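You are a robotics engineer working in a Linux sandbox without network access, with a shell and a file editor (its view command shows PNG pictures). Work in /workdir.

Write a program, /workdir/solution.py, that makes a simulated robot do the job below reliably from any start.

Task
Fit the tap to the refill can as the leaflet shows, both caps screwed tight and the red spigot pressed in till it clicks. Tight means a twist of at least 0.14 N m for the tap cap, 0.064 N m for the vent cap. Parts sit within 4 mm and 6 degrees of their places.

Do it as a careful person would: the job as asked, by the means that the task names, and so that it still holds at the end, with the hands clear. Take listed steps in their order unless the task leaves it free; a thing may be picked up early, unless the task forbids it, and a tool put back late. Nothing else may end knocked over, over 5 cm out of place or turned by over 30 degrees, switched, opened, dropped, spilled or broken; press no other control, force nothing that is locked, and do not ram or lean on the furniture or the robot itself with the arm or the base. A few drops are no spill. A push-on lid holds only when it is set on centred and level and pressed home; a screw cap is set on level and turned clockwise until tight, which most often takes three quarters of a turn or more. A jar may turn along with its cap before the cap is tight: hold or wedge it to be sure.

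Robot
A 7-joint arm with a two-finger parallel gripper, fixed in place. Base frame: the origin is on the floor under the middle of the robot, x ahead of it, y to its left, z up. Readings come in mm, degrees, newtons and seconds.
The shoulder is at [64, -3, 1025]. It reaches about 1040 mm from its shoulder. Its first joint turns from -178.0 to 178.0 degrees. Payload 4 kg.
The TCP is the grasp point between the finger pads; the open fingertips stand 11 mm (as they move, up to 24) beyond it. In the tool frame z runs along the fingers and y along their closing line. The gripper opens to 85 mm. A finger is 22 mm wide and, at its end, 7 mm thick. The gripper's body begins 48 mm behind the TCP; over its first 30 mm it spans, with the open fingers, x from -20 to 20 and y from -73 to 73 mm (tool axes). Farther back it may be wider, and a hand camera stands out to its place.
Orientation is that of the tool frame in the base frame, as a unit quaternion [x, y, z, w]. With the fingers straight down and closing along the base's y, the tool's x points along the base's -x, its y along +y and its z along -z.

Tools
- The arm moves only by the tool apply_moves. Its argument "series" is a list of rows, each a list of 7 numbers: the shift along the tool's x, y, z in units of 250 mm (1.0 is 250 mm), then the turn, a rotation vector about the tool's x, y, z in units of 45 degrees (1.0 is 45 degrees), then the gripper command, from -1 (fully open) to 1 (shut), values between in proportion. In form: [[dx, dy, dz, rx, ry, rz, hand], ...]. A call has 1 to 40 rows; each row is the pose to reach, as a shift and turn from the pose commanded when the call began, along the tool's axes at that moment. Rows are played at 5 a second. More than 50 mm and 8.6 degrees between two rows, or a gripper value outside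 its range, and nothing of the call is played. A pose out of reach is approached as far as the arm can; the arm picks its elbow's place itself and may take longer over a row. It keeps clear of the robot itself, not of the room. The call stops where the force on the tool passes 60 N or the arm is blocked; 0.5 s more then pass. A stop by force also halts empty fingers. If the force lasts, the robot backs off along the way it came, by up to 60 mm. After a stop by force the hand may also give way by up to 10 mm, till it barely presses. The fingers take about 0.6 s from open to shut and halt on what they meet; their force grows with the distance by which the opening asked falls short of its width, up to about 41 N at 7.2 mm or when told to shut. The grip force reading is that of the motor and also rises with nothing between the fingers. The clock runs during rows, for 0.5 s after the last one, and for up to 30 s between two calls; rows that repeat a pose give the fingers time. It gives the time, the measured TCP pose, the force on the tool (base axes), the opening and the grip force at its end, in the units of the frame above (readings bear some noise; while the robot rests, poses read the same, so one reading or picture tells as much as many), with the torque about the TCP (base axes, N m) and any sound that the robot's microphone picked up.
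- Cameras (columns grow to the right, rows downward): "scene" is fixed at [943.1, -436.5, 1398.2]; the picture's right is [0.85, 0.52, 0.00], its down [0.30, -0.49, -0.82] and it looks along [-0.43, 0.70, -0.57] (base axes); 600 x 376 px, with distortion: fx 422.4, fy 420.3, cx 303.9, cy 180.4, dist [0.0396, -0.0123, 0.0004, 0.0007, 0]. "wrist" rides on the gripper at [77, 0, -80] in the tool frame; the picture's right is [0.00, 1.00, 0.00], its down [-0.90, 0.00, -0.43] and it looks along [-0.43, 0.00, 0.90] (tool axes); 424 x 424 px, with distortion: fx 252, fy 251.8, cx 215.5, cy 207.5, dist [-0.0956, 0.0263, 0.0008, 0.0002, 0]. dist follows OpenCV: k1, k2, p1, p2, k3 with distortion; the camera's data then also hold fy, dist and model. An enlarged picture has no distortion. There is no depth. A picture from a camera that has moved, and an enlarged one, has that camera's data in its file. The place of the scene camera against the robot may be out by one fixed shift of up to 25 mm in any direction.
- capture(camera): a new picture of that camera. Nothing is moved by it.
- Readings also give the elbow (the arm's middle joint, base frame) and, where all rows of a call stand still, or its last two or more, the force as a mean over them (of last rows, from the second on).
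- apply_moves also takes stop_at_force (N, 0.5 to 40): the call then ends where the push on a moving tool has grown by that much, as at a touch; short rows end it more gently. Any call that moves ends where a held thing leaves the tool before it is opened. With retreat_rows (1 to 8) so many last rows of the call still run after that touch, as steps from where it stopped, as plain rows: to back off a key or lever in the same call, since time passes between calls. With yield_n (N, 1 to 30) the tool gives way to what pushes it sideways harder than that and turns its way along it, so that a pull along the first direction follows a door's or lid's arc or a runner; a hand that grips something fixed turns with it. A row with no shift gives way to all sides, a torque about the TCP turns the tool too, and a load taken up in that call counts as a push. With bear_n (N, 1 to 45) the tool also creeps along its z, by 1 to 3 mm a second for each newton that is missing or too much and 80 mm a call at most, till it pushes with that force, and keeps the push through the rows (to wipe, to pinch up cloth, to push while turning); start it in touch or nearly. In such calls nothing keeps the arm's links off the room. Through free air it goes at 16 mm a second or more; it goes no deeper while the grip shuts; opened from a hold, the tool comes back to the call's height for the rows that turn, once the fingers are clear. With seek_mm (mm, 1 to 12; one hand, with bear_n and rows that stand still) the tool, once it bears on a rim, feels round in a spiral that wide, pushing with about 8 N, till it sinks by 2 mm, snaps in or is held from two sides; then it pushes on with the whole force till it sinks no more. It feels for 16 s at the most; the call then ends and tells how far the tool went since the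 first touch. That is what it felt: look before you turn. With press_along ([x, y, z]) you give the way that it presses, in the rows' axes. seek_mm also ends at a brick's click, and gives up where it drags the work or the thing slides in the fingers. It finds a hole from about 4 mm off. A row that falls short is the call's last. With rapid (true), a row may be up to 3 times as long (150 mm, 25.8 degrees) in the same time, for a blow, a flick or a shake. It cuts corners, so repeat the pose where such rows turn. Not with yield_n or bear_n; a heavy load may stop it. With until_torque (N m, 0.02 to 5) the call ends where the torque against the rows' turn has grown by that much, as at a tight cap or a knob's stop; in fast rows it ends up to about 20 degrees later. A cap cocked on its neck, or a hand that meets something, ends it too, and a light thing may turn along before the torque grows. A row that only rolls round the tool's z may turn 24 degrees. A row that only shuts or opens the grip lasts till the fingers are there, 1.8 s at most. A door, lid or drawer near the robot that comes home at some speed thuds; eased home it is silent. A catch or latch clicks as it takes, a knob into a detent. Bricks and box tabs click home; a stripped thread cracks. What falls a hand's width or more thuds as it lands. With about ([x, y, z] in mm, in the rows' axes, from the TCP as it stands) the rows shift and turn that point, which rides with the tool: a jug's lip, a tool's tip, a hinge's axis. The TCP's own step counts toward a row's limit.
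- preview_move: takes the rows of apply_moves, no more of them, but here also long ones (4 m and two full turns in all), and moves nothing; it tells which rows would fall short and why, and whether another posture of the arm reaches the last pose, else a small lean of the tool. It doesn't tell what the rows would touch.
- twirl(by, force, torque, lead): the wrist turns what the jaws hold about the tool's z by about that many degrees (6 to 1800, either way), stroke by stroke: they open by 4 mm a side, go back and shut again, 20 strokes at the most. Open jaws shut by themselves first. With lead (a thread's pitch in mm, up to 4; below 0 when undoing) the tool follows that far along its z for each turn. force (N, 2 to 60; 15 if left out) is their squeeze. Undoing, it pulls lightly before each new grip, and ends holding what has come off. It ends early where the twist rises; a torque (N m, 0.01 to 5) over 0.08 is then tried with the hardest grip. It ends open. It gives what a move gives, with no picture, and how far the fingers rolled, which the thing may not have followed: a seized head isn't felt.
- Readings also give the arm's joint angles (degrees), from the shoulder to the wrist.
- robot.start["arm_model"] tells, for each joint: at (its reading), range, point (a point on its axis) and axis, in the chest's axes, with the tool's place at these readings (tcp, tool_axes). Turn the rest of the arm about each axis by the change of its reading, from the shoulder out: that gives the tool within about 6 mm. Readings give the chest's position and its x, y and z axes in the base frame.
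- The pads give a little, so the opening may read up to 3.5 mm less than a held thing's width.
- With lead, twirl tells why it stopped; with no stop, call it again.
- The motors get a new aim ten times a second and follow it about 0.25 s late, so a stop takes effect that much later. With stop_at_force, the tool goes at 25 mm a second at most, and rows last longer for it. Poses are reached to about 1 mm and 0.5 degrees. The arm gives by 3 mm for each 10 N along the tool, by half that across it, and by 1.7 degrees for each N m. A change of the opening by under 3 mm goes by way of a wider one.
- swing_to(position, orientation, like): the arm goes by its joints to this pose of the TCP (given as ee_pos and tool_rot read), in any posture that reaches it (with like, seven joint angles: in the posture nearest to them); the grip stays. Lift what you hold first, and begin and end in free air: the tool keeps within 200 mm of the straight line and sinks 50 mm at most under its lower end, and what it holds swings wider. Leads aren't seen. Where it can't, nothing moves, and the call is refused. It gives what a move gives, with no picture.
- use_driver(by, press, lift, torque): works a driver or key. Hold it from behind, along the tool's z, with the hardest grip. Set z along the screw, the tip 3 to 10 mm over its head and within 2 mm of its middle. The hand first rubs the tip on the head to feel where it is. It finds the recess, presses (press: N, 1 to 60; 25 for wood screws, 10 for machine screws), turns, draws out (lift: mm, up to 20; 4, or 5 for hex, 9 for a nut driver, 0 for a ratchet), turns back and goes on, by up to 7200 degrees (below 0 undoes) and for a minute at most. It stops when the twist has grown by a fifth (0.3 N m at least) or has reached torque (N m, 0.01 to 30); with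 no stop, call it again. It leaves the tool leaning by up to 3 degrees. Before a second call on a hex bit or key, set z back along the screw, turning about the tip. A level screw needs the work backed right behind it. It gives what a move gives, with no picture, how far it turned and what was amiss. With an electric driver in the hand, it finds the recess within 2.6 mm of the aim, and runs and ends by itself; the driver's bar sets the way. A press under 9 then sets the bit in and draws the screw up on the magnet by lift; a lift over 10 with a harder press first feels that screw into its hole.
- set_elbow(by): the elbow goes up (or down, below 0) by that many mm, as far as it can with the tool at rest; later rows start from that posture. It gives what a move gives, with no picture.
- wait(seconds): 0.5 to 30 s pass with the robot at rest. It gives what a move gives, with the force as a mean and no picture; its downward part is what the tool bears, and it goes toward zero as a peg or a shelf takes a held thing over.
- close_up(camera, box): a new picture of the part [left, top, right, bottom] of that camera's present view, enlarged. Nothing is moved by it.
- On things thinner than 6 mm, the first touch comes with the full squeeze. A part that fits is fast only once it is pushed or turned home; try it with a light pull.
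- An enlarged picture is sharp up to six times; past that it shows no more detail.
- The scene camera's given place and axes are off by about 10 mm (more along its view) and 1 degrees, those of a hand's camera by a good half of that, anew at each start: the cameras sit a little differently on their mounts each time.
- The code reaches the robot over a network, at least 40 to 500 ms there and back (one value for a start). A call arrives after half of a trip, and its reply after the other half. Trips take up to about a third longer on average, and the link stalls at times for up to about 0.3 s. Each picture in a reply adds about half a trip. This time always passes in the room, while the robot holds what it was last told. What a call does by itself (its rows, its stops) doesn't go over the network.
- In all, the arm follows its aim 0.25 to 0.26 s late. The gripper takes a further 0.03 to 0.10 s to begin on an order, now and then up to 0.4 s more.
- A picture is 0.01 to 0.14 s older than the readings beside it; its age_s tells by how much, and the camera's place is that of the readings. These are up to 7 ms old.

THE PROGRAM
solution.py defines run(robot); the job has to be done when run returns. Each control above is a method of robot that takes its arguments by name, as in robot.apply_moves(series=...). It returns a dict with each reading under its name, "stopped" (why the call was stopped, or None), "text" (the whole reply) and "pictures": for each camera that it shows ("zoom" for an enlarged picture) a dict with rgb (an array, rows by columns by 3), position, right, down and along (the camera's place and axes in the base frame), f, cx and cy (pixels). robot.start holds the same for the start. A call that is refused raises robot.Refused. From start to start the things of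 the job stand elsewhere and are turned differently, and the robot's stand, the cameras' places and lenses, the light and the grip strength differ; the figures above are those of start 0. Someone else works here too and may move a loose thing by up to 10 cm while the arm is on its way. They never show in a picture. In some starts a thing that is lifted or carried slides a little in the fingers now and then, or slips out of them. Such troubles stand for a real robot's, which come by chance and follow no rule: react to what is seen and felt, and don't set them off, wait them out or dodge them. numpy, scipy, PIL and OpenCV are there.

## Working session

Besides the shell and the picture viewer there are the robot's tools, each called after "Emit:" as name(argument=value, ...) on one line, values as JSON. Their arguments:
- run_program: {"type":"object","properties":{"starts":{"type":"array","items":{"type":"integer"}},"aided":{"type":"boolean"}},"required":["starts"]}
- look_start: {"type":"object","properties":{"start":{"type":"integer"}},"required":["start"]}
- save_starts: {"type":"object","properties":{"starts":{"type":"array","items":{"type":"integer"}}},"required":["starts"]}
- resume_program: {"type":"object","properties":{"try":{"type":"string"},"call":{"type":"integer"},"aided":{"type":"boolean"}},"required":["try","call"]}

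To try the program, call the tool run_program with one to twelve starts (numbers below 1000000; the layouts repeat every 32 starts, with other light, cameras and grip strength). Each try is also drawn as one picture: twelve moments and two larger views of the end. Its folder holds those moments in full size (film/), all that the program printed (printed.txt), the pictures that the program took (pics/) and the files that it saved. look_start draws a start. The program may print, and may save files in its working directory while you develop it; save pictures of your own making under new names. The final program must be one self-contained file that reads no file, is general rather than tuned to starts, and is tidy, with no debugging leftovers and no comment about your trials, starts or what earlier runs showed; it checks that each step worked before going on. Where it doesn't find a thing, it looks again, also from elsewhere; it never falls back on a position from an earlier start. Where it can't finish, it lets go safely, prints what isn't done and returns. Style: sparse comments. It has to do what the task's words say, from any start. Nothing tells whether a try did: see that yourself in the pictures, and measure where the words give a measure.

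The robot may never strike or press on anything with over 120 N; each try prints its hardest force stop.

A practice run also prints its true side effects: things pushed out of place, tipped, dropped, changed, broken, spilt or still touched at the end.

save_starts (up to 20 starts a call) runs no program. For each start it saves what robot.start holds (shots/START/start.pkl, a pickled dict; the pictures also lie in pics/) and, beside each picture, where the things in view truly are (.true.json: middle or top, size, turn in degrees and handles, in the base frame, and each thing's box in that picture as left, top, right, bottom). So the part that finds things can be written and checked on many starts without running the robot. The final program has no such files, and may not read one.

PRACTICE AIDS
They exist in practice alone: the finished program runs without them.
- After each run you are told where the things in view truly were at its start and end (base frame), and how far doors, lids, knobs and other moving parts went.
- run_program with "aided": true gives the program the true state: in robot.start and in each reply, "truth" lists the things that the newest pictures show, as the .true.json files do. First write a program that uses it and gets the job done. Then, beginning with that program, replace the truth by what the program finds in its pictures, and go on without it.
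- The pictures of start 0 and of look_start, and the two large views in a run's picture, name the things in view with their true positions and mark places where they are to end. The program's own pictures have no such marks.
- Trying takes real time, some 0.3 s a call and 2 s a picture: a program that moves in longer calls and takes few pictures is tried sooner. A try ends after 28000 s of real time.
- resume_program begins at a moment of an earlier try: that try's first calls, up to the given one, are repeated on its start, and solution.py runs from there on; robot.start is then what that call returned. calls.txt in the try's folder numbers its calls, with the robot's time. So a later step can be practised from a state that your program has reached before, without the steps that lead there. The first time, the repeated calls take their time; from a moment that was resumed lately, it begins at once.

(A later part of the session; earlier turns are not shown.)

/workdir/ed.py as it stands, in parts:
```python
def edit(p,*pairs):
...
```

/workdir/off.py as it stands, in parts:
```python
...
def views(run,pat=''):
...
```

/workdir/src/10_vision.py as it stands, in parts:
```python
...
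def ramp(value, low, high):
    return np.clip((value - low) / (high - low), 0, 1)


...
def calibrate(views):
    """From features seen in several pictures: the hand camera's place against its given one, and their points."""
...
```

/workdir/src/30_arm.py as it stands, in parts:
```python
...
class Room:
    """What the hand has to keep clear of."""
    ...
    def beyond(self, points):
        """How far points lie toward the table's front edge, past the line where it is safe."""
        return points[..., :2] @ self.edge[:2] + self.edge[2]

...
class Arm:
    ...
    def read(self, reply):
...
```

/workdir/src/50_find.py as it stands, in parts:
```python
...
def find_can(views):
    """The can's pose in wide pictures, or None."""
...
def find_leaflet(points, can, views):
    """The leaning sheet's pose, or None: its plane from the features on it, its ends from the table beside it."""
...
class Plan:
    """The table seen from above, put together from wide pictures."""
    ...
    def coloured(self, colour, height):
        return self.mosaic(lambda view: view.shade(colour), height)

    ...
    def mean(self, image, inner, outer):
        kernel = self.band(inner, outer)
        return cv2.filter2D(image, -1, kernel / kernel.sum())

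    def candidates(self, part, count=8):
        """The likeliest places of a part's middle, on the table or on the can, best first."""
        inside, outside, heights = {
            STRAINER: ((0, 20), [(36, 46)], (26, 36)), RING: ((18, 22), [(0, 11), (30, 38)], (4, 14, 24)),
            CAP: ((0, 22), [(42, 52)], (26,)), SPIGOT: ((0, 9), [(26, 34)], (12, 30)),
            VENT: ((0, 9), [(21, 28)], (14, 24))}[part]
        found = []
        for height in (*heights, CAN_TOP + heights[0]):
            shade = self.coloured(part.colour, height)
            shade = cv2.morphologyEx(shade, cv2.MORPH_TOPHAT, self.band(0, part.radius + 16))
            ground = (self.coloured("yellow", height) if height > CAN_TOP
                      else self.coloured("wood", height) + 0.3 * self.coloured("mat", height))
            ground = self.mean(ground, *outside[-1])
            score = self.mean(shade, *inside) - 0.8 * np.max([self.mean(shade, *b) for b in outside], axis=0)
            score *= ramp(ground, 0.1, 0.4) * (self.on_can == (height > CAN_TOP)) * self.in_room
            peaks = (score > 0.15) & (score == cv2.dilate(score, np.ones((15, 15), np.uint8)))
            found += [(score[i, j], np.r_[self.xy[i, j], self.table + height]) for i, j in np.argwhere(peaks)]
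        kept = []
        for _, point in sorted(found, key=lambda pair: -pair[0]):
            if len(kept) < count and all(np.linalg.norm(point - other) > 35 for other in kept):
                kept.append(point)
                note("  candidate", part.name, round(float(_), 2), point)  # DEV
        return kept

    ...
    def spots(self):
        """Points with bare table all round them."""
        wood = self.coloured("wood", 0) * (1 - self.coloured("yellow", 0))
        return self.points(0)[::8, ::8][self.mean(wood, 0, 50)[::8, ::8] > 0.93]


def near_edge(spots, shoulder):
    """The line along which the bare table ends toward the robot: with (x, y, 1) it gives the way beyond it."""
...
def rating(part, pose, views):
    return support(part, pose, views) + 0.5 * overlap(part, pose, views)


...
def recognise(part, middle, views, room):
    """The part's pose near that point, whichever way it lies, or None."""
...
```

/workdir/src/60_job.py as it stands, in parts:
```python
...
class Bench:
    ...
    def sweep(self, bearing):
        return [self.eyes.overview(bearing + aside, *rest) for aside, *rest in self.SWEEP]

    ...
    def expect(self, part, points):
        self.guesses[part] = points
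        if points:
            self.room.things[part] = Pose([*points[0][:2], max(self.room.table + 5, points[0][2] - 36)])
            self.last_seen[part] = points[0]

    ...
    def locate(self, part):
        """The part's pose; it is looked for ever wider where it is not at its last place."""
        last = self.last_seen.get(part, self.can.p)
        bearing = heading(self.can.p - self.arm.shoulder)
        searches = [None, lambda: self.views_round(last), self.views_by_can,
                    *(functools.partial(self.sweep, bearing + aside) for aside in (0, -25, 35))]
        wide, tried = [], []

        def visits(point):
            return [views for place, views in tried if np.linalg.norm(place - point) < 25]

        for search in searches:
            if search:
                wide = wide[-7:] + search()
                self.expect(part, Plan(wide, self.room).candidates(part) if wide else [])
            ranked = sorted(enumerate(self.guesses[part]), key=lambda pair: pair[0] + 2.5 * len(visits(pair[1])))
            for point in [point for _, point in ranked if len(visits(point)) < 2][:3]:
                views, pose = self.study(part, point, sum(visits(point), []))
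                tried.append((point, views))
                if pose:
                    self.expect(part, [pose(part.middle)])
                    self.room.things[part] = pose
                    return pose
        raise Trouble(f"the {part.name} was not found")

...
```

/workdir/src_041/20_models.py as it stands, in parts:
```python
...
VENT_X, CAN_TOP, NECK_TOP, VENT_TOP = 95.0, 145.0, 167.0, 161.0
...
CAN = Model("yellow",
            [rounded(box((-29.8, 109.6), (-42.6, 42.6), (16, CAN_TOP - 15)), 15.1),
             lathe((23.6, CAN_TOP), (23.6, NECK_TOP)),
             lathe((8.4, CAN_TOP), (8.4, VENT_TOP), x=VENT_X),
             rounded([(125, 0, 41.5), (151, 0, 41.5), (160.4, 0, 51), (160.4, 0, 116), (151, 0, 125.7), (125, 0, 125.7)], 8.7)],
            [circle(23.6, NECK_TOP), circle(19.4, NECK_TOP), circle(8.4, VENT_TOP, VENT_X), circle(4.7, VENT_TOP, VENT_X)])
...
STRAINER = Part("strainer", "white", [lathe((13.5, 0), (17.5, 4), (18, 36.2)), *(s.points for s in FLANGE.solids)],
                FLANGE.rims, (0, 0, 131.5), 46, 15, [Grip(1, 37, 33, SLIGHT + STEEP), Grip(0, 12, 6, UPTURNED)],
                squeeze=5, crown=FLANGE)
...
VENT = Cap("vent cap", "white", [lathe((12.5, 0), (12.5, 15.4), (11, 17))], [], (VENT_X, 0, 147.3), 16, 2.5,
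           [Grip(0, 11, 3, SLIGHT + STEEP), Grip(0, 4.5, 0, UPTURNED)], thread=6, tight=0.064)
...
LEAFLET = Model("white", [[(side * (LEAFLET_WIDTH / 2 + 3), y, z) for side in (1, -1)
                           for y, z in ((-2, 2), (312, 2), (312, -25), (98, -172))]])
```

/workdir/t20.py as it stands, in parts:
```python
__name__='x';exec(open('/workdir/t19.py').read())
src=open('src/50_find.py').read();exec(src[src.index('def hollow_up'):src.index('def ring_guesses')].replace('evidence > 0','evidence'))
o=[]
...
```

```bash
cd /workdir && head -90 runs/042_start27/notes.txt | cut -c1-200
```

```text
[0] travel 35 100.0 [ 579.55   25.77 1154.8 ] -80
[10] !! ['travel', 'overview']  {'out of reach, approached as far as the arm can': 'row 1'}
[10] travel 8 100.0 [ 493.28  182.41 1104.8 ] -60
[13] travel 15 100.0 [ 441.35  353.53 1154.8 ] -10
[17] travel 14 100.0 [ 279.14  426.96 1114.8 ] 40
[21] travel 11 100.0 [  78.85  499.45 1154.8 ] 90
[25] travel 10 100.0 [ 288.94  363.91 1094.8 ] 130
[28] travel 11 100.0 [ 537.6   252.17 1134.8 ] 100
[31] CAL 2346 2092 [ 4.8  -3.44 -7.   -2.96  4.08  3.53]
[31] can [405.61 565.53 739.99] 179.5 overlap 0.93
[31] leaflet 341 [707.4  382.05 739.99] -46.4 30.0
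[31]   board 0.077 [673.47 250.9  739.99] 135.0
[31]   candidate strainer 0.78 [200.61 810.53 765.99]
[31]   candidate strainer 0.66 [703.11  63.03 775.99]
[31]   candidate strainer 0.62 [528.11 415.53 765.99]
[31]   candidate strainer 0.49 [1068.11  278.03  775.99]
[31]   candidate strainer 0.28 [713.11 223.03 765.99]
[31]   candidate strainer 0.28 [258.11 523.03 765.99]
[31]   candidate strainer 0.24 [ 838.11 -134.47  765.99]
[31]   candidate strainer 0.21 [590.61 765.53 765.99]
[31]   candidate sealing ring 0.86 [603.11 238.03 763.99]
[31]   candidate sealing ring 0.32 [253.11 548.03 743.99]
[31]   candidate sealing ring 0.28 [1100.61  130.53  743.99]
[31]   candidate sealing ring 0.26 [530.61 418.03 753.99]
[31]   candidate sealing ring 0.23 [975.61 138.03 753.99]
[31]   candidate sealing ring 0.23 [1018.11   63.03  763.99]
[31]   candidate sealing ring 0.22 [445.61 775.53 763.99]
[31]   candidate sealing ring 0.22 [1053.11  140.53  763.99]
[31]   candidate tap cap 0.98 [450.61 370.53 765.99]
[31]   candidate tap cap 0.68 [865.61  35.53 765.99]
[31]   candidate tap cap 0.57 [ 965.61 -134.47  765.99]
[31]   candidate tap cap 0.53 [965.61 -41.97 765.99]
[31]   candidate tap cap 0.53 [920.61   0.53 765.99]
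[31]   candidate tap cap 0.43 [923.11 -76.97 765.99]
[31]   candidate tap cap 0.42 [880.61 -34.47 765.99]
[31]   candidate tap cap 0.33 [1008.11  -96.97  765.99]
[31]   candidate spigot 0.91 [788.11 178.03 769.99]
[31]   candidate vent cap 0.9 [530.61 418.03 753.99]
[31]   candidate vent cap 0.67 [198.11 805.53 753.99]
[31]   candidate vent cap 0.55 [708.11 220.53 763.99]
[31]   candidate vent cap 0.45 [ 838.11 -134.47  753.99]
[31]   candidate vent cap 0.42 [473.11 403.03 753.99]
[31]   candidate vent cap 0.41 [340.61 670.53 753.99]
[31]   candidate vent cap 0.39 [720.61  55.53 753.99]
[31]   candidate vent cap 0.37 [423.11 398.03 753.99]
[31] travel 11 100.0 [ 365.19  526.63 1089.66] 87
[52] travel 12 100.0 [ 444.66  429.25 1023.47] 68
[57] travel 9 100.0 [ 371.38  399.46 1013.31] 128
[61] !! ['travel', 'look']  {'out of reach, approached as far as the arm can': 'row 1'}
[61]   attune [ 0.07 -0.25  0.38  0.3   0.01 -0.09] [0.89, 0.93, 0.96]
[61] can [405.39 566.07 739.32] 179.51 sup [0.9, 0.93, 0.94]
[61] travel 19 30.2 [256.33 755.67 903.19] 125
[68] travel 19 36.9 [252.82 720.49 884.75] 15
[73] travel 14 47.7 [127.31 744.58 889.34] 2
[78]   recognise strainer [196.2  804.42 742.08] tilt 6.2 yaw 16 sup 0.59 ov 0.63 sh 0.67
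[78]   attune [ 0.02  0.08  0.01  0.11 -0.05  0.07] [0.54, 0.64, 0.55]
[78]   holds 25 3.2
[78] pick strainer lean 21 w 47 tool lean 23 leeway 1.0 roll -3
[78] travel 11 33.1 [197.12 785.58 799.96] -3
[97]   hover [1.24 0.34 0.  ] 0.34 0.77
[97] travel 7 33.0 [152.27 738.   878.44] -4
[100] travel 13 31.0 [202.8  719.19 874.85] -21
[105] travel 12 36.2 [124.66 771.09 878.85] -121
[109]   recognise strainer [195.58 806.35 740.47] tilt 11.3 yaw 5 sup 0.6 ov 0.66 sh 0.7
[109]   attune [ 0.09 -0.12  0.03 -0.16 -0.12 -0.02] [0.57, 0.66, 0.63]
[109]   holds 28 3.1
[109] pick strainer lean 14 w 47 tool lean 20 leeway 1.0 roll -32
[109] travel 11 21.5 [195.22 788.97 797.43] -32
[134]   hover [-0.42  0.46  0.  ] 0.51 0.81
[138] !! ['grip', 'pick'] stopped in row 3: the held thing left the tool; the commanded pose is now the measured one 
[138]   gripped 43.3 2.7 [-0.03 -0.66  4.24]
[141] travel 5 21.5 [180.11 750.56 887.39] -34
[143] travel 17 31.4 [160.84 729.24 873.82] 32
[148] travel 28 32.6 [176.98 771.48 893.36] -132
[155]   recognise strainer [191.6  813.76 740.91] tilt 8.8 yaw 38 sup 0.58 ov 0.62 sh 0.66
[155]   attune [ 0.09 -0.04  0.03 -0.02 -0.12 -0.09] [0.52, 0.63, 0.6]
[155]   holds 24 3.5
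[155] pick strainer lean 21 w 47 tool lean 26 leeway 1.0 roll -130
[155] travel 5 21.6 [193.95 791.87 797.67] -130
[172]   hover [-1.43  2.77  0.  ] 0.38 0.44
[172] travel 6 21.6 [153.98 794.73 893.09] -125
[176] travel 23 100.0 [154.52 752.15 881.5 ] 25
[182] travel 13 34.9 [243.8  723.73 859.67] 17
[186]   recognise strainer [190.32 813.33 741.76] tilt 8.3 yaw 71 sup 0.57 ov 0.63 sh 0.67
[186]   attune [ 0.13 -0.01  0.04  0.04 -0.19 -0.06] [0.52, 0.55, 0.59]
[186]   holds 25 3.6
[186] pick strainer lean 21 w 47 tool lean 27 leeway 1.0 roll 11
[186] travel 7 21.6 [193.3  790.67 798.19] 12
[210]   hover [0.23 1.15 0.  ] 0.42 0.83
[210] travel 8 38.2 [170.62 735.62 877.81] 18
```

```bash
cd /workdir && cat vm.py; python3 vm.py 42:27 'overview' 4 400
```

```text
# vm.py RUN regex [cols] [size] [t0 t1]: montage of kept views with fitted outlines -> v/m.png
import pickle,sys,re,glob,numpy as np
from PIL import Image,ImageDraw
nc=int(sys.argv[3]) if len(sys.argv)>3 else 5; S=int(sys.argv[4]) if len(sys.argv)>4 else 300
t0,t1=(float(sys.argv[5]),float(sys.argv[6])) if len(sys.argv)>5 else (0,1e9)
sel=[]
for r in sys.argv[1].split(','):
    log=pickle.load(open(glob.glob('/workdir/runs/%03d_start%s/views.pkl'%(int(r.split(':')[0]),(r+':*').split(':')[1]))[0],'rb'))
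    sel+=[(r,i,l) for i,l in enumerate(log) if re.search(sys.argv[2],l['name']) and t0<=l['t']<=t1]
M=Image.new('RGB',(S*nc,S*((len(sel)+nc-1)//nc)))
for j,(r,i,l) in enumerate(sel):
    rgb=l['rgb'].copy();H,W=rgb.shape[:2];b=np.unpackbits(l['blind'])[:H*W].reshape(H,W)>0
    rgb[b]=rgb[b]*0.8+[0,25,40]
    k=S/W;im=Image.fromarray(rgb).resize((S,int(H*k)),Image.LANCZOS);d=ImageDraw.Draw(im)
    for dots in l['dots'][-2:]:
        for x,y in dots: d.point(((x+.5)*k,(y+.5)*k),fill=(0,255,0))
    d.text((3,3),f"{r}:{i} {l['name']} t{l['t']:.0f}",fill=(255,0,255));M.paste(im,((j%nc)*S,(j//nc)*S))
M.save('/workdir/v/m.png')
```

View /workdir/v/m.png

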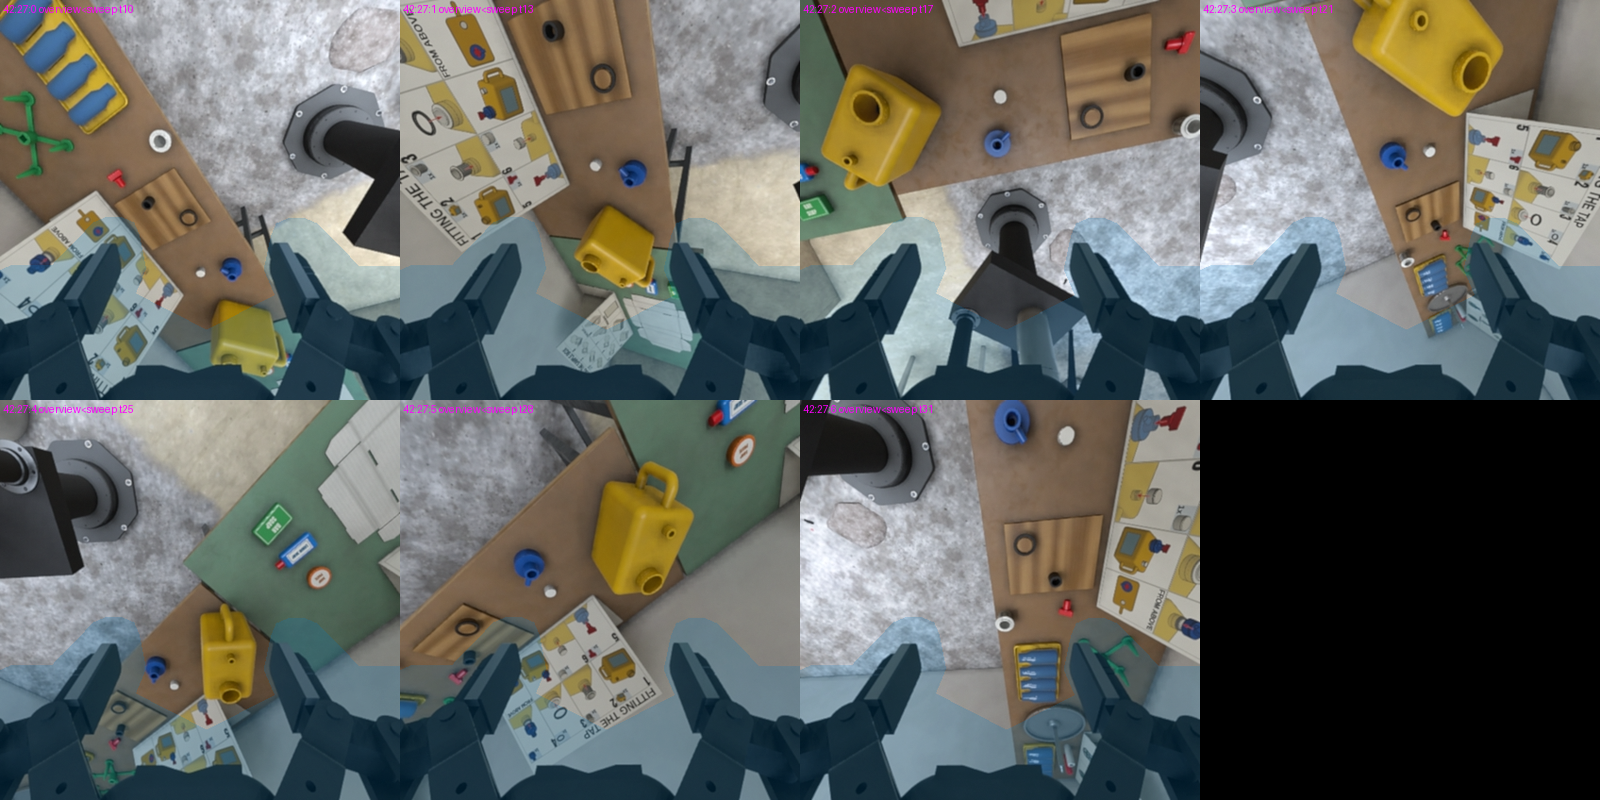

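```bash
cd /workdir && cat src/30_arm.py | sed -n 1,100p; cat > t53.py <<'E'
import glob,re,collections,numpy as np
rows=collections.defaultdict(list)
for f in sorted(glob.glob('runs/0[234]*_start*/notes.txt')):
    run=f.split('/')[1]
    if int(run[:3])<26: continue
    L=open(f).read().split('\n')
    for i,l in enumerate(L):
        m=re.search(r'recognise (.*?) \[(.*?)\] tilt (\S+) yaw (\S+) sup (\S+) ov (\S+) sh (\S+)',l)
        if m:
            acc='attune' in L[i+1]
            rows[m[1]].append((float(m[5]),float(m[6]),float(m[7]),float(m[3]),m[2],acc,run,l[:7]))
for k,v in rows.items():
    a=[r for r in v if r[5]]
    print(k,len(v),len(a),'sup pct',np.percentile([r[0] for r in a],[0,2,5,10,25,50]).round(2))
    for r in sorted(a)[:16 if k!='strainer' else 24]: print('   ',r)
E
python3 t53.py
```

```text
# ---------------------------------------------------------------- the arm

class Room:
    """What the hand has to keep clear of."""

    def __init__(self):
        self.table = self.clutter = None
        self.things = {}
        self.edge = np.zeros(3)

    def beyond(self, points):
        """How far points lie toward the table's front edge, past the line where it is safe."""
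        return points[..., :2] @ self.edge[:2] + self.edge[2]

    def before_wall(self, points):
        """How far points lie in front of the leaflet's back, where the table ends."""
        if LEAFLET not in self.things:
            return np.full(points.shape[:-1], np.inf)
        leaflet = self.things[LEAFLET]
        return LEAFLET_DEPTH + (points - leaflet.p) @ unit(leaflet.axis * [1, 1, 0])

    def admits(self, part, pose):
        """Whether the part can be there: not in the leaflet, nor in the table, though it may overhang the edge."""
        points, middle = pose(part.points), pose(part.middle)
        if LEAFLET in self.things and LEAFLET.solids[0].gap(self.things[LEAFLET].local(middle)) < 5:
            return False
        return points[self.beyond(points) < 25, 2].min(initial=middle[2]) > self.table - 3.5

    def gap(self, points, without=(), table=True):
        """The least distance of each set of points (the last two axes) from the room."""
        flat = points.reshape(-1, 3)
        gap = np.minimum(self.before_wall(flat), 100.0)
        if table and self.table is not None:
            gap = np.minimum(gap, flat[:, 2] - self.table)
        for model, pose in self.things.items():
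            if model not in without:
                near = np.flatnonzero(np.linalg.norm(flat - pose.p, axis=1) < model.span + 45)
                local = pose.local(flat[near])
                for solid in model.solids:
                    if len(near) and solid not in without:
                        gap[near] = np.minimum(gap[near], solid.gap(local))
        if self.clutter is not None:
            gap = np.minimum(gap, self.clutter.query(flat, distance_upper_bound=45)[0] - 4)
        return gap.reshape(points.shape[:-1]).min(-1)


class Arm:
    """Moves the tool through absolute poses, with the elbow kept up."""

    def __init__(self, robot, room):
        self.robot, self.room = robot, room
        start, model = robot.start, robot.start["arm_model"]
        points = np.array(model["point"])
        self.shoulder = np.array(start["chest position"]) + [points[0, 0], points[0, 1], points[1, 2]]
        self.upper, self.fore, self.hand = (np.linalg.norm(a - b) for a, b in (
            (points[3], points[1]), (points[5], points[3]), (model["tcp"], points[5])))
        self.stretch = self.upper + self.fore - 13
        self.command = -1.0
        self.load = None
        self.heard = ""
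        self.read(start)
        self.aim = self.pose

    def read(self, reply):
        self.reply = reply
        self.pose = Pose(reply["ee_pos"], Rot.from_quat(reply["tool_rot"]).as_matrix())
        self.width = reply["gripper_width"]
        self.joints = np.array(reply["joint angles"])
        self.force = np.array(reply.get("mean force", reply["ft_force"]))
        self.torque = np.array(reply["ft_torque"])
        self.stopped = reply.get("stopped")
        self.heard += str(reply.get("heard", ""))
        trace(self)  # DEV

    def forearm(self, w):
        """The forearm's axes, z along it and x below it, with the elbow up and the wrist that far from the shoulder."""
        d = np.linalg.norm(w)
        pitch = np.arcsin(w[2] / d) - np.arccos(np.clip((self.fore ** 2 + d ** 2 - self.upper ** 2) / (2 * self.fore * d), -1, 1))
        side = unit(np.array([-w[1], w[0], 0]))
        along = np.array([side[1] * np.cos(pitch), -side[0] * np.cos(pitch), np.sin(pitch)])
        return np.array([np.cross(side, along), side, along]).T

    def hinge(self, p, z):
        """The sixth joint's axis."""
        return unit(np.cross(self.forearm(p - self.hand * z - self.shoulder)[:, 2], z) + 1e-9)

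    def roll(self, pose):
        """The last joint's angle at that pose."""
        hinge, y = self.hinge(pose.p, pose.axis), -pose.R[:, 1]
        return np.degrees(np.arctan2(np.cross(y, hinge) @ pose.axis, hinge @ y))

    def rolled(self, p, z, roll):
        y = -turn(-z, roll) @ self.hinge(p, z)
        return Pose(p, np.array([np.cross(y, z), y, z]).T)

    def reaches(self, pose, roll_limit=160, least_bend=15, slack=0):
        w = pose.p - self.hand * pose.axis - self.shoulder
        if not 330 < np.linalg.norm(w) < self.stretch + slack:
strainer 179 78 sup pct [0.53 0.55 0.57 0.6  0.88 0.93]
    (0.53, 0.63, 0.67, 10.5, '189.41 813.81 740.64', True, '042_start27', '[286]  ')
    (0.55, 0.63, 0.67, 10.6, '189.49 813.73 740.9 ', True, '042_start27', '[222]  ')
    (0.55, 0.69, 0.74, 12.5, '187.53 819.27 740.91', True, '042_start27', '[454]  ')
    (0.57, 0.63, 0.67, 8.3, '190.32 813.33 741.76', True, '042_start27', '[186]  ')
    (0.57, 0.66, 0.7, 15.5, '188.42 814.38 740.84', True, '042_start27', '[401]  ')
    (0.58, 0.62, 0.66, 8.8, '191.6  813.76 740.91', True, '042_start27', '[155]  ')
    (0.58, 0.63, 0.67, 7.8, '190.23 812.86 741.79', True, '042_start27', '[254]  ')
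    (0.59, 0.63, 0.67, 6.2, '196.2  804.42 742.08', True, '042_start27', '[78]   ')
    (0.6, 0.66, 0.7, 11.3, '195.58 806.35 740.47', True, '042_start27', '[109]  ')
    (0.63, 0.63, 0.67, 9.6, '190.81 813.86 741.78', True, '042_start27', '[323]  ')
    (0.72, 0.89, 0.93, 83.0, '580.19 378.71 759.41', True, '039_start137', '[210]  ')
    (0.75, 0.88, 0.89, 0.2, '743.16 -70.61 760.51', True, '036_start101', '[72]   ')
    (0.84, 0.81, 0.97, 81.0, '652.08 295.87 759.73', True, '039_start130', '[243]  ')
    (0.85, 0.93, 0.94, 0.6, '627.48  25.21 760.03', True, '040_start21', '[87]   ')
    (0.86, 0.86, 0.87, 35.9, '382.32 421.13 914.36', True, '038_start140', '[144]  ')
    (0.88, 0.72, 0.98, 80.5, '660.9  407.87 759.62', True, '039_start130', '[182]  ')
    (0.88, 0.8, 0.99, 0.7, '743.3  -70.68 760.65', True, '038_start133', '[77]   ')
    (0.88, 0.84, 0.98, 81.2, '666.11 321.58 759.42', True, '038_start129', '[174]  ')
    (0.88, 0.95, 0.96, 80.6, '480.04 325.43 760.27', True, '038_start132', '[189]  ')
    (0.88, 0.96, 0.98, 0.3, '820.14 187.93 760.66', True, '037_start134', '[67]   ')
    (0.89, 0.74, 0.99, 77.0, '380.2  498.67 759.9 ', True, '034_start96', '[148]  ')
    (0.9, 0.77, 0.96, 80.7, '651.68 337.97 759.56', True, '039_start130', '[123]  ')
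    (0.9, 0.81, 0.93, 80.9, '620.28 382.14 759.1 ', True, '039_start129', '[122]  ')
    (0.9, 0.81, 0.97, 80.4, '535.46 402.21 759.53', True, '038_start129', '[120]  ')
sealing ring 101 52 sup pct [0.74 0.76 0.84 0.85 0.9  0.95]
    (0.74, 0.74, 0.96, 2.5, '673.56 152.6  763.67', True, '036_start100', '[181]  ')
    (0.76, 0.69, 0.96, 1.0, '567.77  74.97 762.9 ', True, '036_start99', '[143]  ')
    (0.83, 0.72, 0.97, 1.5, '667.36 170.9  763.63', True, '033_start65', '[206]  ')
    (0.84, 0.66, 0.92, 1.1, '549.89 239.36 741.75', True, '033_start69', '[221]  ')
    (0.84, 0.71, 0.97, 1.4, '687.16 104.97 763.71', True, '037_start111', '[122]  ')
    (0.85, 0.63, 0.98, 1.6, '673.97 167.85 763.42', True, '039_start130', '[337]  ')
    (0.85, 0.66, 0.98, 2.4, '626.68 206.81 763.87', True, '033_start72', '[169]  ')
    (0.85, 0.7, 0.97, 1.3, '638.5  273.53 763.59', True, '037_start134', '[125]  ')
    (0.87, 0.7, 0.99, 0.8, '594.99 195.16 741.43', True, '038_start133', '[274]  ')
    (0.88, 0.68, 0.98, 1.0, '628.96  89.34 763.6 ', True, '040_start16', '[177]  ')
    (0.88, 0.7, 0.93, 0.6, '550.1  239.11 741.2 ', True, '033_start69', '[203]  ')
    (0.88, 0.71, 0.97, 1.4, '687.21 105.04 763.72', True, '033_start79', '[135]  ')
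    (0.89, 0.71, 0.95, 4.6, '622.64  54.58 764.76', True, '033_start69', '[146]  ')
    (0.9, 0.65, 0.94, 7.6, '675.64 286.58 912.74', True, '033_start79', '[212]  ')
    (0.91, 0.66, 0.98, 0.9, '623.71  54.81 763.63', True, '038_start133', '[214]  ')
    (0.92, 0.63, 0.99, 1.0, '623.25  54.86 763.68', True, '039_start133', '[140]  ')
tap cap 120 74 sup pct [0.65 0.86 0.92 0.92 0.94 0.96]
    (0.65, 0.62, 0.61, 0.3, '349.73 497.1  764.43', True, '033_start72', '[616]  ')
    (0.84, 0.85, 0.85, 0.7, '515.34 434.05 790.4 ', True, '033_start72', '[350]  ')
    (0.88, 0.94, 0.94, 0.0, '495.44 166.2  764.17', True, '036_start99', '[223]  ')
    (0.91, 0.92, 0.92, 118.4, '709.17 320.72 763.52', True, '038_start132', '[425]  ')
    (0.92, 0.81, 0.82, 0.0, '552.03 359.12 764.4 ', True, '037_start136', '[271]  ')
    (0.92, 0.87, 0.87, 0.5, '573.85 440.2  765.11', True, '034_start103', '[393]  ')
    (0.92, 0.92, 0.92, 0.5, '732.77 173.75 774.62', True, '033_start79', '[285]  ')
    (0.92, 0.93, 0.93, 0.3, '459.95 319.63 764.42', True, '039_start130', '[410]  ')
    (0.92, 0.95, 0.95, 77.3, '324.48 468.37 772.05', True, '033_start72', '[517]  ')
    (0.93, 0.92, 0.92, 0.3, '330.95 475.98 764.31', True, '033_start72', '[795]  ')
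    (0.93, 0.94, 0.94, 0.2, '330.03 476.61 764.28', True, '033_start72', '[872]  ')
    (0.93, 0.95, 0.95, 0.1, '532.7  390.37 764.3 ', True, '034_start105', '[526]  ')
    (0.93, 0.95, 0.95, 119.0, '393.34 590.33 763.23', True, '038_start140', '[458]  ')
    (0.94, 0.84, 0.84, 0.1, '416.64 311.92 764.29', True, '040_start21', '[260]  ')
    (0.94, 0.87, 0.87, 0.2, '370.03 340.72 764.08', True, '040_start18', '[258]  ')
    (0.94, 0.91, 0.91, 0.2, '399.18 455.69 764.28', True, '034_start98', '[380]  ')
spigot 118 68 sup pct [0.65 0.8  0.82 0.84 0.9  0.93]
    (0.65, 0.62, 0.58, 0.4, '579.91 219.24 770.34', True, '040_start17', '[481]  ')
    (0.8, 0.85, 0.84, 0.2, '567.57 402.15 940.31', True, '034_start96', '[901]  ')
    (0.81, 0.92, 0.94, 78.9, '653.93 396.17 752.25', True, '033_start65', '[565]  ')
    (0.82, 0.84, 0.84, 0.2, '567.46 402.06 940.25', True, '034_start96', '[868]  ')
    (0.82, 0.84, 0.84, 0.4, '567.58 401.47 939.98', True, '034_start96', '[807]  ')
    (0.82, 0.85, 0.84, 0.2, '567.26 401.17 940.37', True, '034_start96', '[776]  ')
    (0.82, 0.85, 0.85, 0.4, '567.7  401.75 940.04', True, '034_start96', '[837]  ')
    (0.85, 0.85, 0.86, 78.7, '637.21 308.53 752.04', True, '038_start132', '[736]  ')
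    (0.86, 0.85, 0.84, 0.3, '567.79 401.94 940.31', True, '034_start96', '[988]  ')
    (0.87, 0.95, 0.96, 57.0, '644.98 325.99 759.51', True, '040_start21', '[532]  ')
    (0.88, 0.9, 0.91, 0.9, '773.57 122.21 770.83', True, '033_start65', '[509]  ')
    (0.88, 0.91, 0.91, 0.1, '777.11 -39.99 760.66', True, '033_start79', '[543]  ')
    (0.88, 0.92, 0.94, 79.8, '563.68 337.2  751.81', True, '038_start132', '[799]  ')
    (0.88, 0.95, 0.97, 79.6, '601.48 267.57 761.81', True, '040_start21', '[658]  ')
    (0.89, 0.94, 0.95, 0.6, '707.36 144.36 770.57', True, '037_start135', '[717]  ')
    (0.89, 0.94, 0.96, 0.4, '680.08 -21.93 760.95', True, '039_start131', '[524]  ')
vent cap 163 62 sup pct [0.83 0.85 0.91 0.95 0.96 0.98]
    (0.83, 0.75, 0.76, 5.7, '501.5  295.64 748.45', True, '040_start21', '[896]  ')
    (0.85, 0.72, 1.0, 88.2, '647.72 315.67 751.39', True, '038_start133', '[736]  ')
    (0.86, 0.8, 0.8, 88.9, '690.57 211.03 762.78', True, '037_start134', '[543]  ')
    (0.91, 0.87, 0.9, 89.6, '733.49 164.74 752.44', True, '037_start134', '[495]  ')
    (0.92, 0.83, 0.84, 89.0, '504.75 317.79 752.54', True, '038_start132', '[1015] ')
    (0.95, 0.8, 0.81, 87.5, '554.21 334.43 752.86', True, '039_start139', '[676]  ')
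    (0.95, 0.85, 0.85, 0.2, '659.8  334.85 748.99', True, '037_start135', '[916]  ')
    (0.95, 0.87, 1.0, 90.1, '573.39 398.37 752.48', True, '039_start129', '[857]  ')
    (0.95, 0.94, 0.95, 88.8, '604.41 387.42 752.93', True, '038_start132', '[972]  ')
    (0.95, 0.96, 0.97, 30.5, '637.65 288.27 753.59', True, '038_start140', '[1276] ')
    (0.96, 0.71, 0.99, 88.0, '647.64 315.94 751.82', True, '038_start133', '[817]  ')
    (0.96, 0.83, 0.83, 0.4, '576.46 330.96 748.88', True, '040_start21', '[955]  ')
    (0.96, 0.84, 0.84, 0.4, '452.47 406.66 748.89', True, '040_start18', '[647]  ')
    (0.96, 0.84, 0.85, 0.9, '750.11  69.34 748.83', True, '037_start135', '[808]  ')
    (0.96, 0.84, 0.95, 88.6, '778.74 316.27 752.44', True, '036_start107', '[562]  ')
    (0.96, 0.84, 0.99, 89.9, '669.9  283.65 752.54', True, '039_start129', '[902]  ')
```

```bash
cd /workdir && cat > /tmp/e.py <<'E'
exec(open('/workdir/ed.py').read())
edit('30_arm.py',("""        return points[self.beyond(points) < 25, 2].min(initial=middle[2]) > self.table - 3.5
""","""        return points[self.beyond(points) <= max(25, self.beyond(middle)), 2].min() > self.table - 3.5
"""))
edit('50_find.py',("""            ground = (self.coloured("yellow", height) if height > CAN_TOP
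                      else self.coloured("wood", height) + 0.3 * self.coloured("mat", height))
            ground = self.mean(ground, *outside[-1])
""","""            ground, mat = (self.mean(self.coloured(colour, height), *outside[-1])
                           for colour in ("yellow" if height > CAN_TOP else "wood", "mat"))
"""),("""            score *= ramp(ground, 0.1, 0.4) * (self.on_can == (height > CAN_TOP)) * self.in_room
""","""            score *= ramp(ground + mat, 0.1, 0.4) * (1 - 0.45 * mat) * (self.on_can == (height > CAN_TOP)) * self.in_room
"""))
edit('60_job.py',('''        """The part's pose; it is looked for ever wider where it is not at its last place."""
''','''        """The part's pose; it is looked for ever wider, and a poor likeness counts only after a whole sweep."""
'''),("""        wide, tried = [], []
""","""        wide, tried, likeness, best = [], [], 0, None
"""),("""        for search in searches:
            if search:
""","""        for stage, search in enumerate(searches):
            if search:
"""),("""                if pose:
                    self.expect(part, [pose(part.middle)])
                    self.room.things[part] = pose
                    return pose
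""","""                if pose and rating(part, pose, views) > likeness:
                    likeness, best = rating(part, pose, views), pose
                if likeness > 1.05:
                    break
            if likeness > 1.05 or best and stage >= 3:
                self.expect(part, [best(part.middle)])
                self.room.things[part] = best
                return best
"""))
E
python3 /tmp/e.py && ./build.sh && cat t42.py | head -30
cat > t54.py <<'E'
exec(open('/workdir/off.py').read())
import sys
def room_for(run):
    vs=views(run,'overview')[:7]
    mount,points=calibrate(vs)
    for v in vs: v.pose=v.given@mount
    can=find_can(vs); room=Room(); room.things[CAN]=can; room.table=can.p[2]
    lf=find_leaflet(points,can,vs)
    if lf: room.things[LEAFLET]=lf
    plan=Plan(vs,room); room.edge=near_edge(plan.spots(),np.array([64,0,1025.]))
    return room,plan
room,plan=room_for('42:27')
for p in (STRAINER,VENT): plan.candidates(p)
vs=views('42:27','snap|look')
vs=[v for v in views('42:27','look<study')]
for k in range(0,9,3):
    print(recognise(STRAINER,np.array([196,806,760.]),vs[k:k+3],room))
E
python3 t54.py
```

```text
exec(open('/workdir/off.py').read())
import sys
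class Fake:
    def __init__(s,st): s.start=pickle.load(open(f'/workdir/shots/{st}/start.pkl','rb'))
trace=lambda a:None;note=lambda *a:None
for run,part in (('38:129',SPIGOT),('38:139',SPIGOT),('38:133',VENT)):
    st=int(run.split(':')[1]);allv=views(run)
    vs=[v for v in allv if 'overview' in v.name][:7];job=Job(Fake(st%32));job.sweep=lambda b:vs;job.measure_can=lambda:None
    job.survey();del job.sweep,job.measure_can
    marks=[m for v in allv for m in v.marks]
    pose=Pose(*[m for m in marks if m[0]==part.name][-1][1:]);can=Pose(*[m for m in marks if m[0]=='can'][-1][1:])
    room=job.room;i=PARTS.index(part);job.set_can(can);room.table=can.p[2]
    for q in PARTS[:i+1]: room.things.pop(q,None)
    for q in PARTS[:i]: job.set_fitted(q,job.can@q.seat)
    if not part.period: pose=Pose(pose.p,turn(Z,heading(pose.axis))@turn(Y,pose.tilt))
    job.robot.n=0;job.case=(i,pose);save(job,f'/tmp/case{st}')
    H=[h for h in part.holds if (pose.R@h.axis)[2]<-0.3]
    def best(): 
        return [(round(float(a),1),*b) for a,*b in sorted(((job.clearance(pose@h,h.width,[part],-(pose@h).axis*50),h.width,round(h.lean),round(180-(pose@h).tilt)) for h in H),reverse=True)[:3]]
    print(run,pose(part.middle),pose.axis,pose.R[:,0],'all',best())
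    full=dict(room.things);cl=room.clutter
    for name,drop in (('parts',PARTS[i+1:]),('can',[CAN,*PARTS[:i]]),('board',[BOARD]),('leaflet',[LEAFLET])):
        room.things={k:v for k,v in full.items() if k not in drop}
        print('  without',name,best())
    room.things=full;room.clutter=None;print('  without clutter',best());room.clutter=cl
    print('  clutter near',cl.data[np.linalg.norm(cl.data-pose.p,axis=1)<120][:5] if cl else None)
    del allv,vs
CAL 2346 2092 [ 4.8  -3.44 -7.   -2.96  4.08  3.53]
can [405.61 565.53 739.99] 179.5 overlap 0.93
leaflet 341 [707.4  382.05 739.99] -46.4 30.0
  candidate strainer 0.66 [703.11  63.03 775.99]
  candidate strainer 0.63 [163.11 955.53 775.99]
  candidate strainer 0.62 [528.11 415.53 765.99]
  candidate strainer 0.6 [-114.39  710.53  775.99]
  candidate strainer 0.58 [198.11 803.03 765.99]
  candidate strainer 0.49 [ 93.11 933.03 765.99]
  candidate strainer 0.49 [1068.11  278.03  775.99]
  candidate strainer 0.48 [125.61 740.53 765.99]
  candidate vent cap 0.9 [530.61 418.03 753.99]
  candidate vent cap 0.67 [198.11 805.53 753.99]
  candidate vent cap 0.64 [103.11 950.53 753.99]
  candidate vent cap 0.61 [-121.89  730.53  763.99]
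  candidate vent cap 0.55 [708.11 220.53 763.99]
  candidate vent cap 0.48 [330.61 658.03 753.99]
  candidate vent cap 0.46 [163.11 945.53 763.99]
  candidate vent cap 0.45 [ 838.11 -134.47  753.99]
  recognise strainer [196.72 804.19 759.25] tilt 88.7 yaw -4 sup 0.33 ov 0.63 sh 0.68
None
  recognise strainer [195.66 806.57 740.44] tilt 11.8 yaw 15 sup 0.61 ov 0.66 sh 0.7
None
  recognise strainer [191.61 813.77 740.89] tilt 8.8 yaw 40 sup 0.59 ov 0.62 sh 0.66
None
```

```bash
cd /workdir && cat > /tmp/e.py <<'E'
exec(open('/workdir/ed.py').read())
edit('50_find.py',("ramp(ground + mat, 0.1, 0.4) * (1 - 0.45 * mat)","ramp(ground + 0.3 * mat, 0.1, 0.4) * (1 - 0.4 * mat)"))
E
python3 /tmp/e.py && ./build.sh && python3 t54.py | head -20; cat t46.py
```

```text
CAL 2346 2092 [ 4.8  -3.44 -7.   -2.96  4.08  3.53]
can [405.61 565.53 739.99] 179.5 overlap 0.93
leaflet 341 [707.4  382.05 739.99] -46.4 30.0
  candidate strainer 0.66 [703.11  63.03 775.99]
  candidate strainer 0.62 [528.11 415.53 765.99]
  candidate strainer 0.56 [203.11 810.53 765.99]
  candidate strainer 0.49 [1068.11  278.03  775.99]
  candidate strainer 0.28 [713.11 223.03 765.99]
  candidate strainer 0.27 [260.61 523.03 765.99]
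  candidate strainer 0.24 [ 838.11 -134.47  765.99]
  candidate strainer 0.21 [590.61 765.53 765.99]
  candidate vent cap 0.9 [530.61 418.03 753.99]
  candidate vent cap 0.67 [198.11 805.53 753.99]
  candidate vent cap 0.55 [708.11 220.53 763.99]
  candidate vent cap 0.45 [ 838.11 -134.47  753.99]
  candidate vent cap 0.42 [473.11 403.03 753.99]
  candidate vent cap 0.39 [720.61  55.53 753.99]
  candidate vent cap 0.37 [423.11 398.03 753.99]
  candidate vent cap 0.36 [420.61 353.03 753.99]
  recognise strainer [196.72 804.19 759.25] tilt 88.7 yaw -4 sup 0.33 ov 0.63 sh 0.68
exec(open('/workdir/odd.py').read())
k=int(sys.argv[1]);rng=np.random.default_rng(int(sys.argv[2]) if len(sys.argv)>2 else 0);bad=n=0
for i,(run,t,part,old,vs) in enumerate(cases()):
    if i%2!=k: continue
    room=room_of(run);r0=rating(part,old,vs)
    t0=time.process_time();new=recognise(part,old(part.middle)+rng.normal(0,6,3),vs,room);t0=time.process_time()-t0
    r1=rating(part,new,vs) if new else 0;n+=1
    if new is None or abs(r1-r0)>0.08 or angle(new.axis,old.axis)>6:
        bad+=1;print(run,t,part.name,'old %.2f'%r0,old(part.middle).round(),round(old.tilt),'| new %.2f'%r1,new and (new(part.middle).round(),round(new.tilt),round(angle(new.axis,old.axis))),'%.0fs'%t0,flush=True)
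print(bad,'of',n)
```

Emit:
run_program(starts=[27,54,55,56,57,58])

```text
start 27: the program ran to its end; ended at 750 s after 365 calls; force stops 0; side effects: none; picture: runs/043_start27/film.png
truly, at the start (base frame, mm): refill can middle [341.0, 567.0, 823.0], turned 179.0 degrees; strainer cup middle [698.0, 59.0, 761.0], turned 20.0 degrees; sealing ring middle [603.0, 238.0, 764.0], turned -45.0 degrees; tap cap middle [454.0, 373.0, 765.0], turned 78.0 degrees; tap spigot middle [796.0, 184.0, 752.0], turned 44.0 degrees; vent cap middle [533.0, 420.0, 748.0], turned -85.0 degrees
truly, at the end (base frame, mm): refill can middle [341.0, 567.0, 823.0], turned 179.0 degrees; tap cap middle [407.0, 570.0, 918.0], turned 172.0 degrees; tap spigot middle [406.0, 566.0, 941.0], turned 172.0 degrees; vent cap middle [311.0, 568.0, 896.0], turned -90.0 degrees
The tap is fitted.

start 54: the program ran to its end; ended at 803 s after 378 calls; force stops 0; side effects: none; picture: runs/043_start54/film.png
truly, at the start (base frame, mm): refill can middle [464.0, 360.0, 823.0], turned 54.0 degrees; strainer cup middle [555.0, 267.0, 761.0], turned -126.0 degrees; sealing ring middle [614.0, 15.0, 764.0], turned -39.0 degrees; tap cap middle [463.0, 163.0, 765.0], turned -18.0 degrees; tap spigot middle [646.0, 180.0, 761.0], turned -46.0 degrees; vent cap middle [514.0, 57.0, 748.0], turned -16.0 degrees; soap bar middle [67.0, 463.0, 751.0], turned -41.0 degrees; sample flask middle [133.0, 524.0, 750.0], turned -48.0 degrees; soap paste tub middle [197.0, 593.0, 750.0], turned -45.0 degrees
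truly, at the end (base frame, mm): refill can middle [466.0, 361.0, 823.0], turned 52.0 degrees; tap cap middle [429.0, 309.0, 918.0], turned 72.0 degrees; tap spigot middle [425.0, 310.0, 941.0], turned 72.0 degrees; vent cap middle [484.0, 385.0, 896.0], turned 14.0 degrees; soap bar middle [67.0, 463.0, 751.0], turned -41.0 degrees; sample flask middle [133.0, 524.0, 750.0], turned -48.0 degrees; soap paste tub middle [197.0, 593.0, 750.0], turned -45.0 degrees
The tap is fitted.

start 55: the program ran to its end; ended at 977 s after 387 calls; force stops 0; side effects: none; picture: runs/043_start55/film.png
truly, at the start (base frame, mm): refill can middle [400.0, 526.0, 823.0], turned -173.0 degrees; strainer cup middle [564.0, 631.0, 761.0], turned -54.0 degrees; sealing ring middle [571.0, 263.0, 764.0], turned -43.0 degrees; tap cap middle [451.0, 343.0, 765.0], turned 146.0 degrees; tap spigot middle [561.0, 382.0, 761.0], turned -83.0 degrees; vent cap middle [769.0, 234.0, 748.0], turned 63.0 degrees
truly, at the end (base frame, mm): refill can middle [332.0, 488.0, 823.0], turned -170.0 degrees; tap cap middle [395.0, 503.0, 918.0], turned -169.0 degrees; tap spigot middle [396.0, 500.0, 941.0], turned -169.0 degrees; vent cap middle [303.0, 483.0, 896.0], turned 11.0 degrees
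The tap is fitted.

start 56: the program ran to its end; ended at 715 s after 364 calls; force stops 0; side effects: none; picture: runs/043_start56/film.png
truly, at the start (base frame, mm): refill can middle [340.0, 561.0, 823.0], turned -67.0 degrees; strainer cup middle [690.0, 288.0, 771.0], turned -27.0 degrees; sealing ring middle [608.0, 213.0, 764.0], turned -44.0 degrees; tap cap middle [536.0, 458.0, 765.0], turned -165.0 degrees; tap spigot middle [762.0, 143.0, 761.0], turned -130.0 degrees; vent cap middle [564.0, 350.0, 748.0], turned 6.0 degrees
truly, at the end (base frame, mm): refill can middle [338.0, 560.0, 823.0], turned -70.0 degrees; tap cap middle [312.0, 620.0, 918.0], turned -68.0 degrees; tap spigot middle [316.0, 621.0, 941.0], turned -68.0 degrees; vent cap middle [348.0, 532.0, 896.0], turned -35.0 degrees
The tap is fitted.

start 57: the program ran to its end; ended at 715 s after 369 calls; force stops 0; side effects: none; picture: runs/043_start57/film.png
truly, at the start (base frame, mm): refill can middle [339.0, 502.0, 823.0], turned -42.0 degrees; strainer cup middle [776.0, 64.0, 761.0], turned -22.0 degrees; sealing ring middle [603.0, 168.0, 764.0], turned -45.0 degrees; tap cap middle [537.0, 338.0, 765.0], turned 58.0 degrees; tap spigot middle [499.0, 198.0, 761.0], turned 149.0 degrees; vent cap middle [546.0, 228.0, 748.0], turned 15.0 degrees
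truly, at the end (base frame, mm): refill can middle [337.0, 502.0, 823.0], turned -45.0 degrees; tap cap middle [288.0, 545.0, 918.0], turned -45.0 degrees; tap spigot middle [291.0, 547.0, 941.0], turned 135.0 degrees; vent cap middle [358.0, 480.0, 896.0], turned -44.0 degrees
The tap is fitted.

start 58: the program ran to its end; ended at 693 s after 345 calls; force stops 0; side effects: none; picture: runs/043_start58/film.png
truly, at the start (base frame, mm): refill can middle [464.0, 438.0, 823.0], turned 144.0 degrees; strainer cup middle [572.0, 226.0, 761.0], turned -1.0 degrees; sealing ring middle [674.0, 168.0, 764.0], turned -45.0 degrees; tap cap middle [790.0, 265.0, 775.0], turned -128.0 degrees; tap spigot middle [689.0, 356.0, 761.0], turned -4.0 degrees; vent cap middle [593.0, 156.0, 748.0], turned -122.0 degrees
truly, at the end (base frame, mm): refill can middle [466.0, 443.0, 823.0], turned 140.0 degrees; tap cap middle [519.0, 404.0, 918.0], turned 140.0 degrees; tap spigot middle [516.0, 401.0, 941.0], turned -40.0 degrees; vent cap middle [443.0, 462.0, 896.0], turned -113.0 degrees
The tap is fitted.
```

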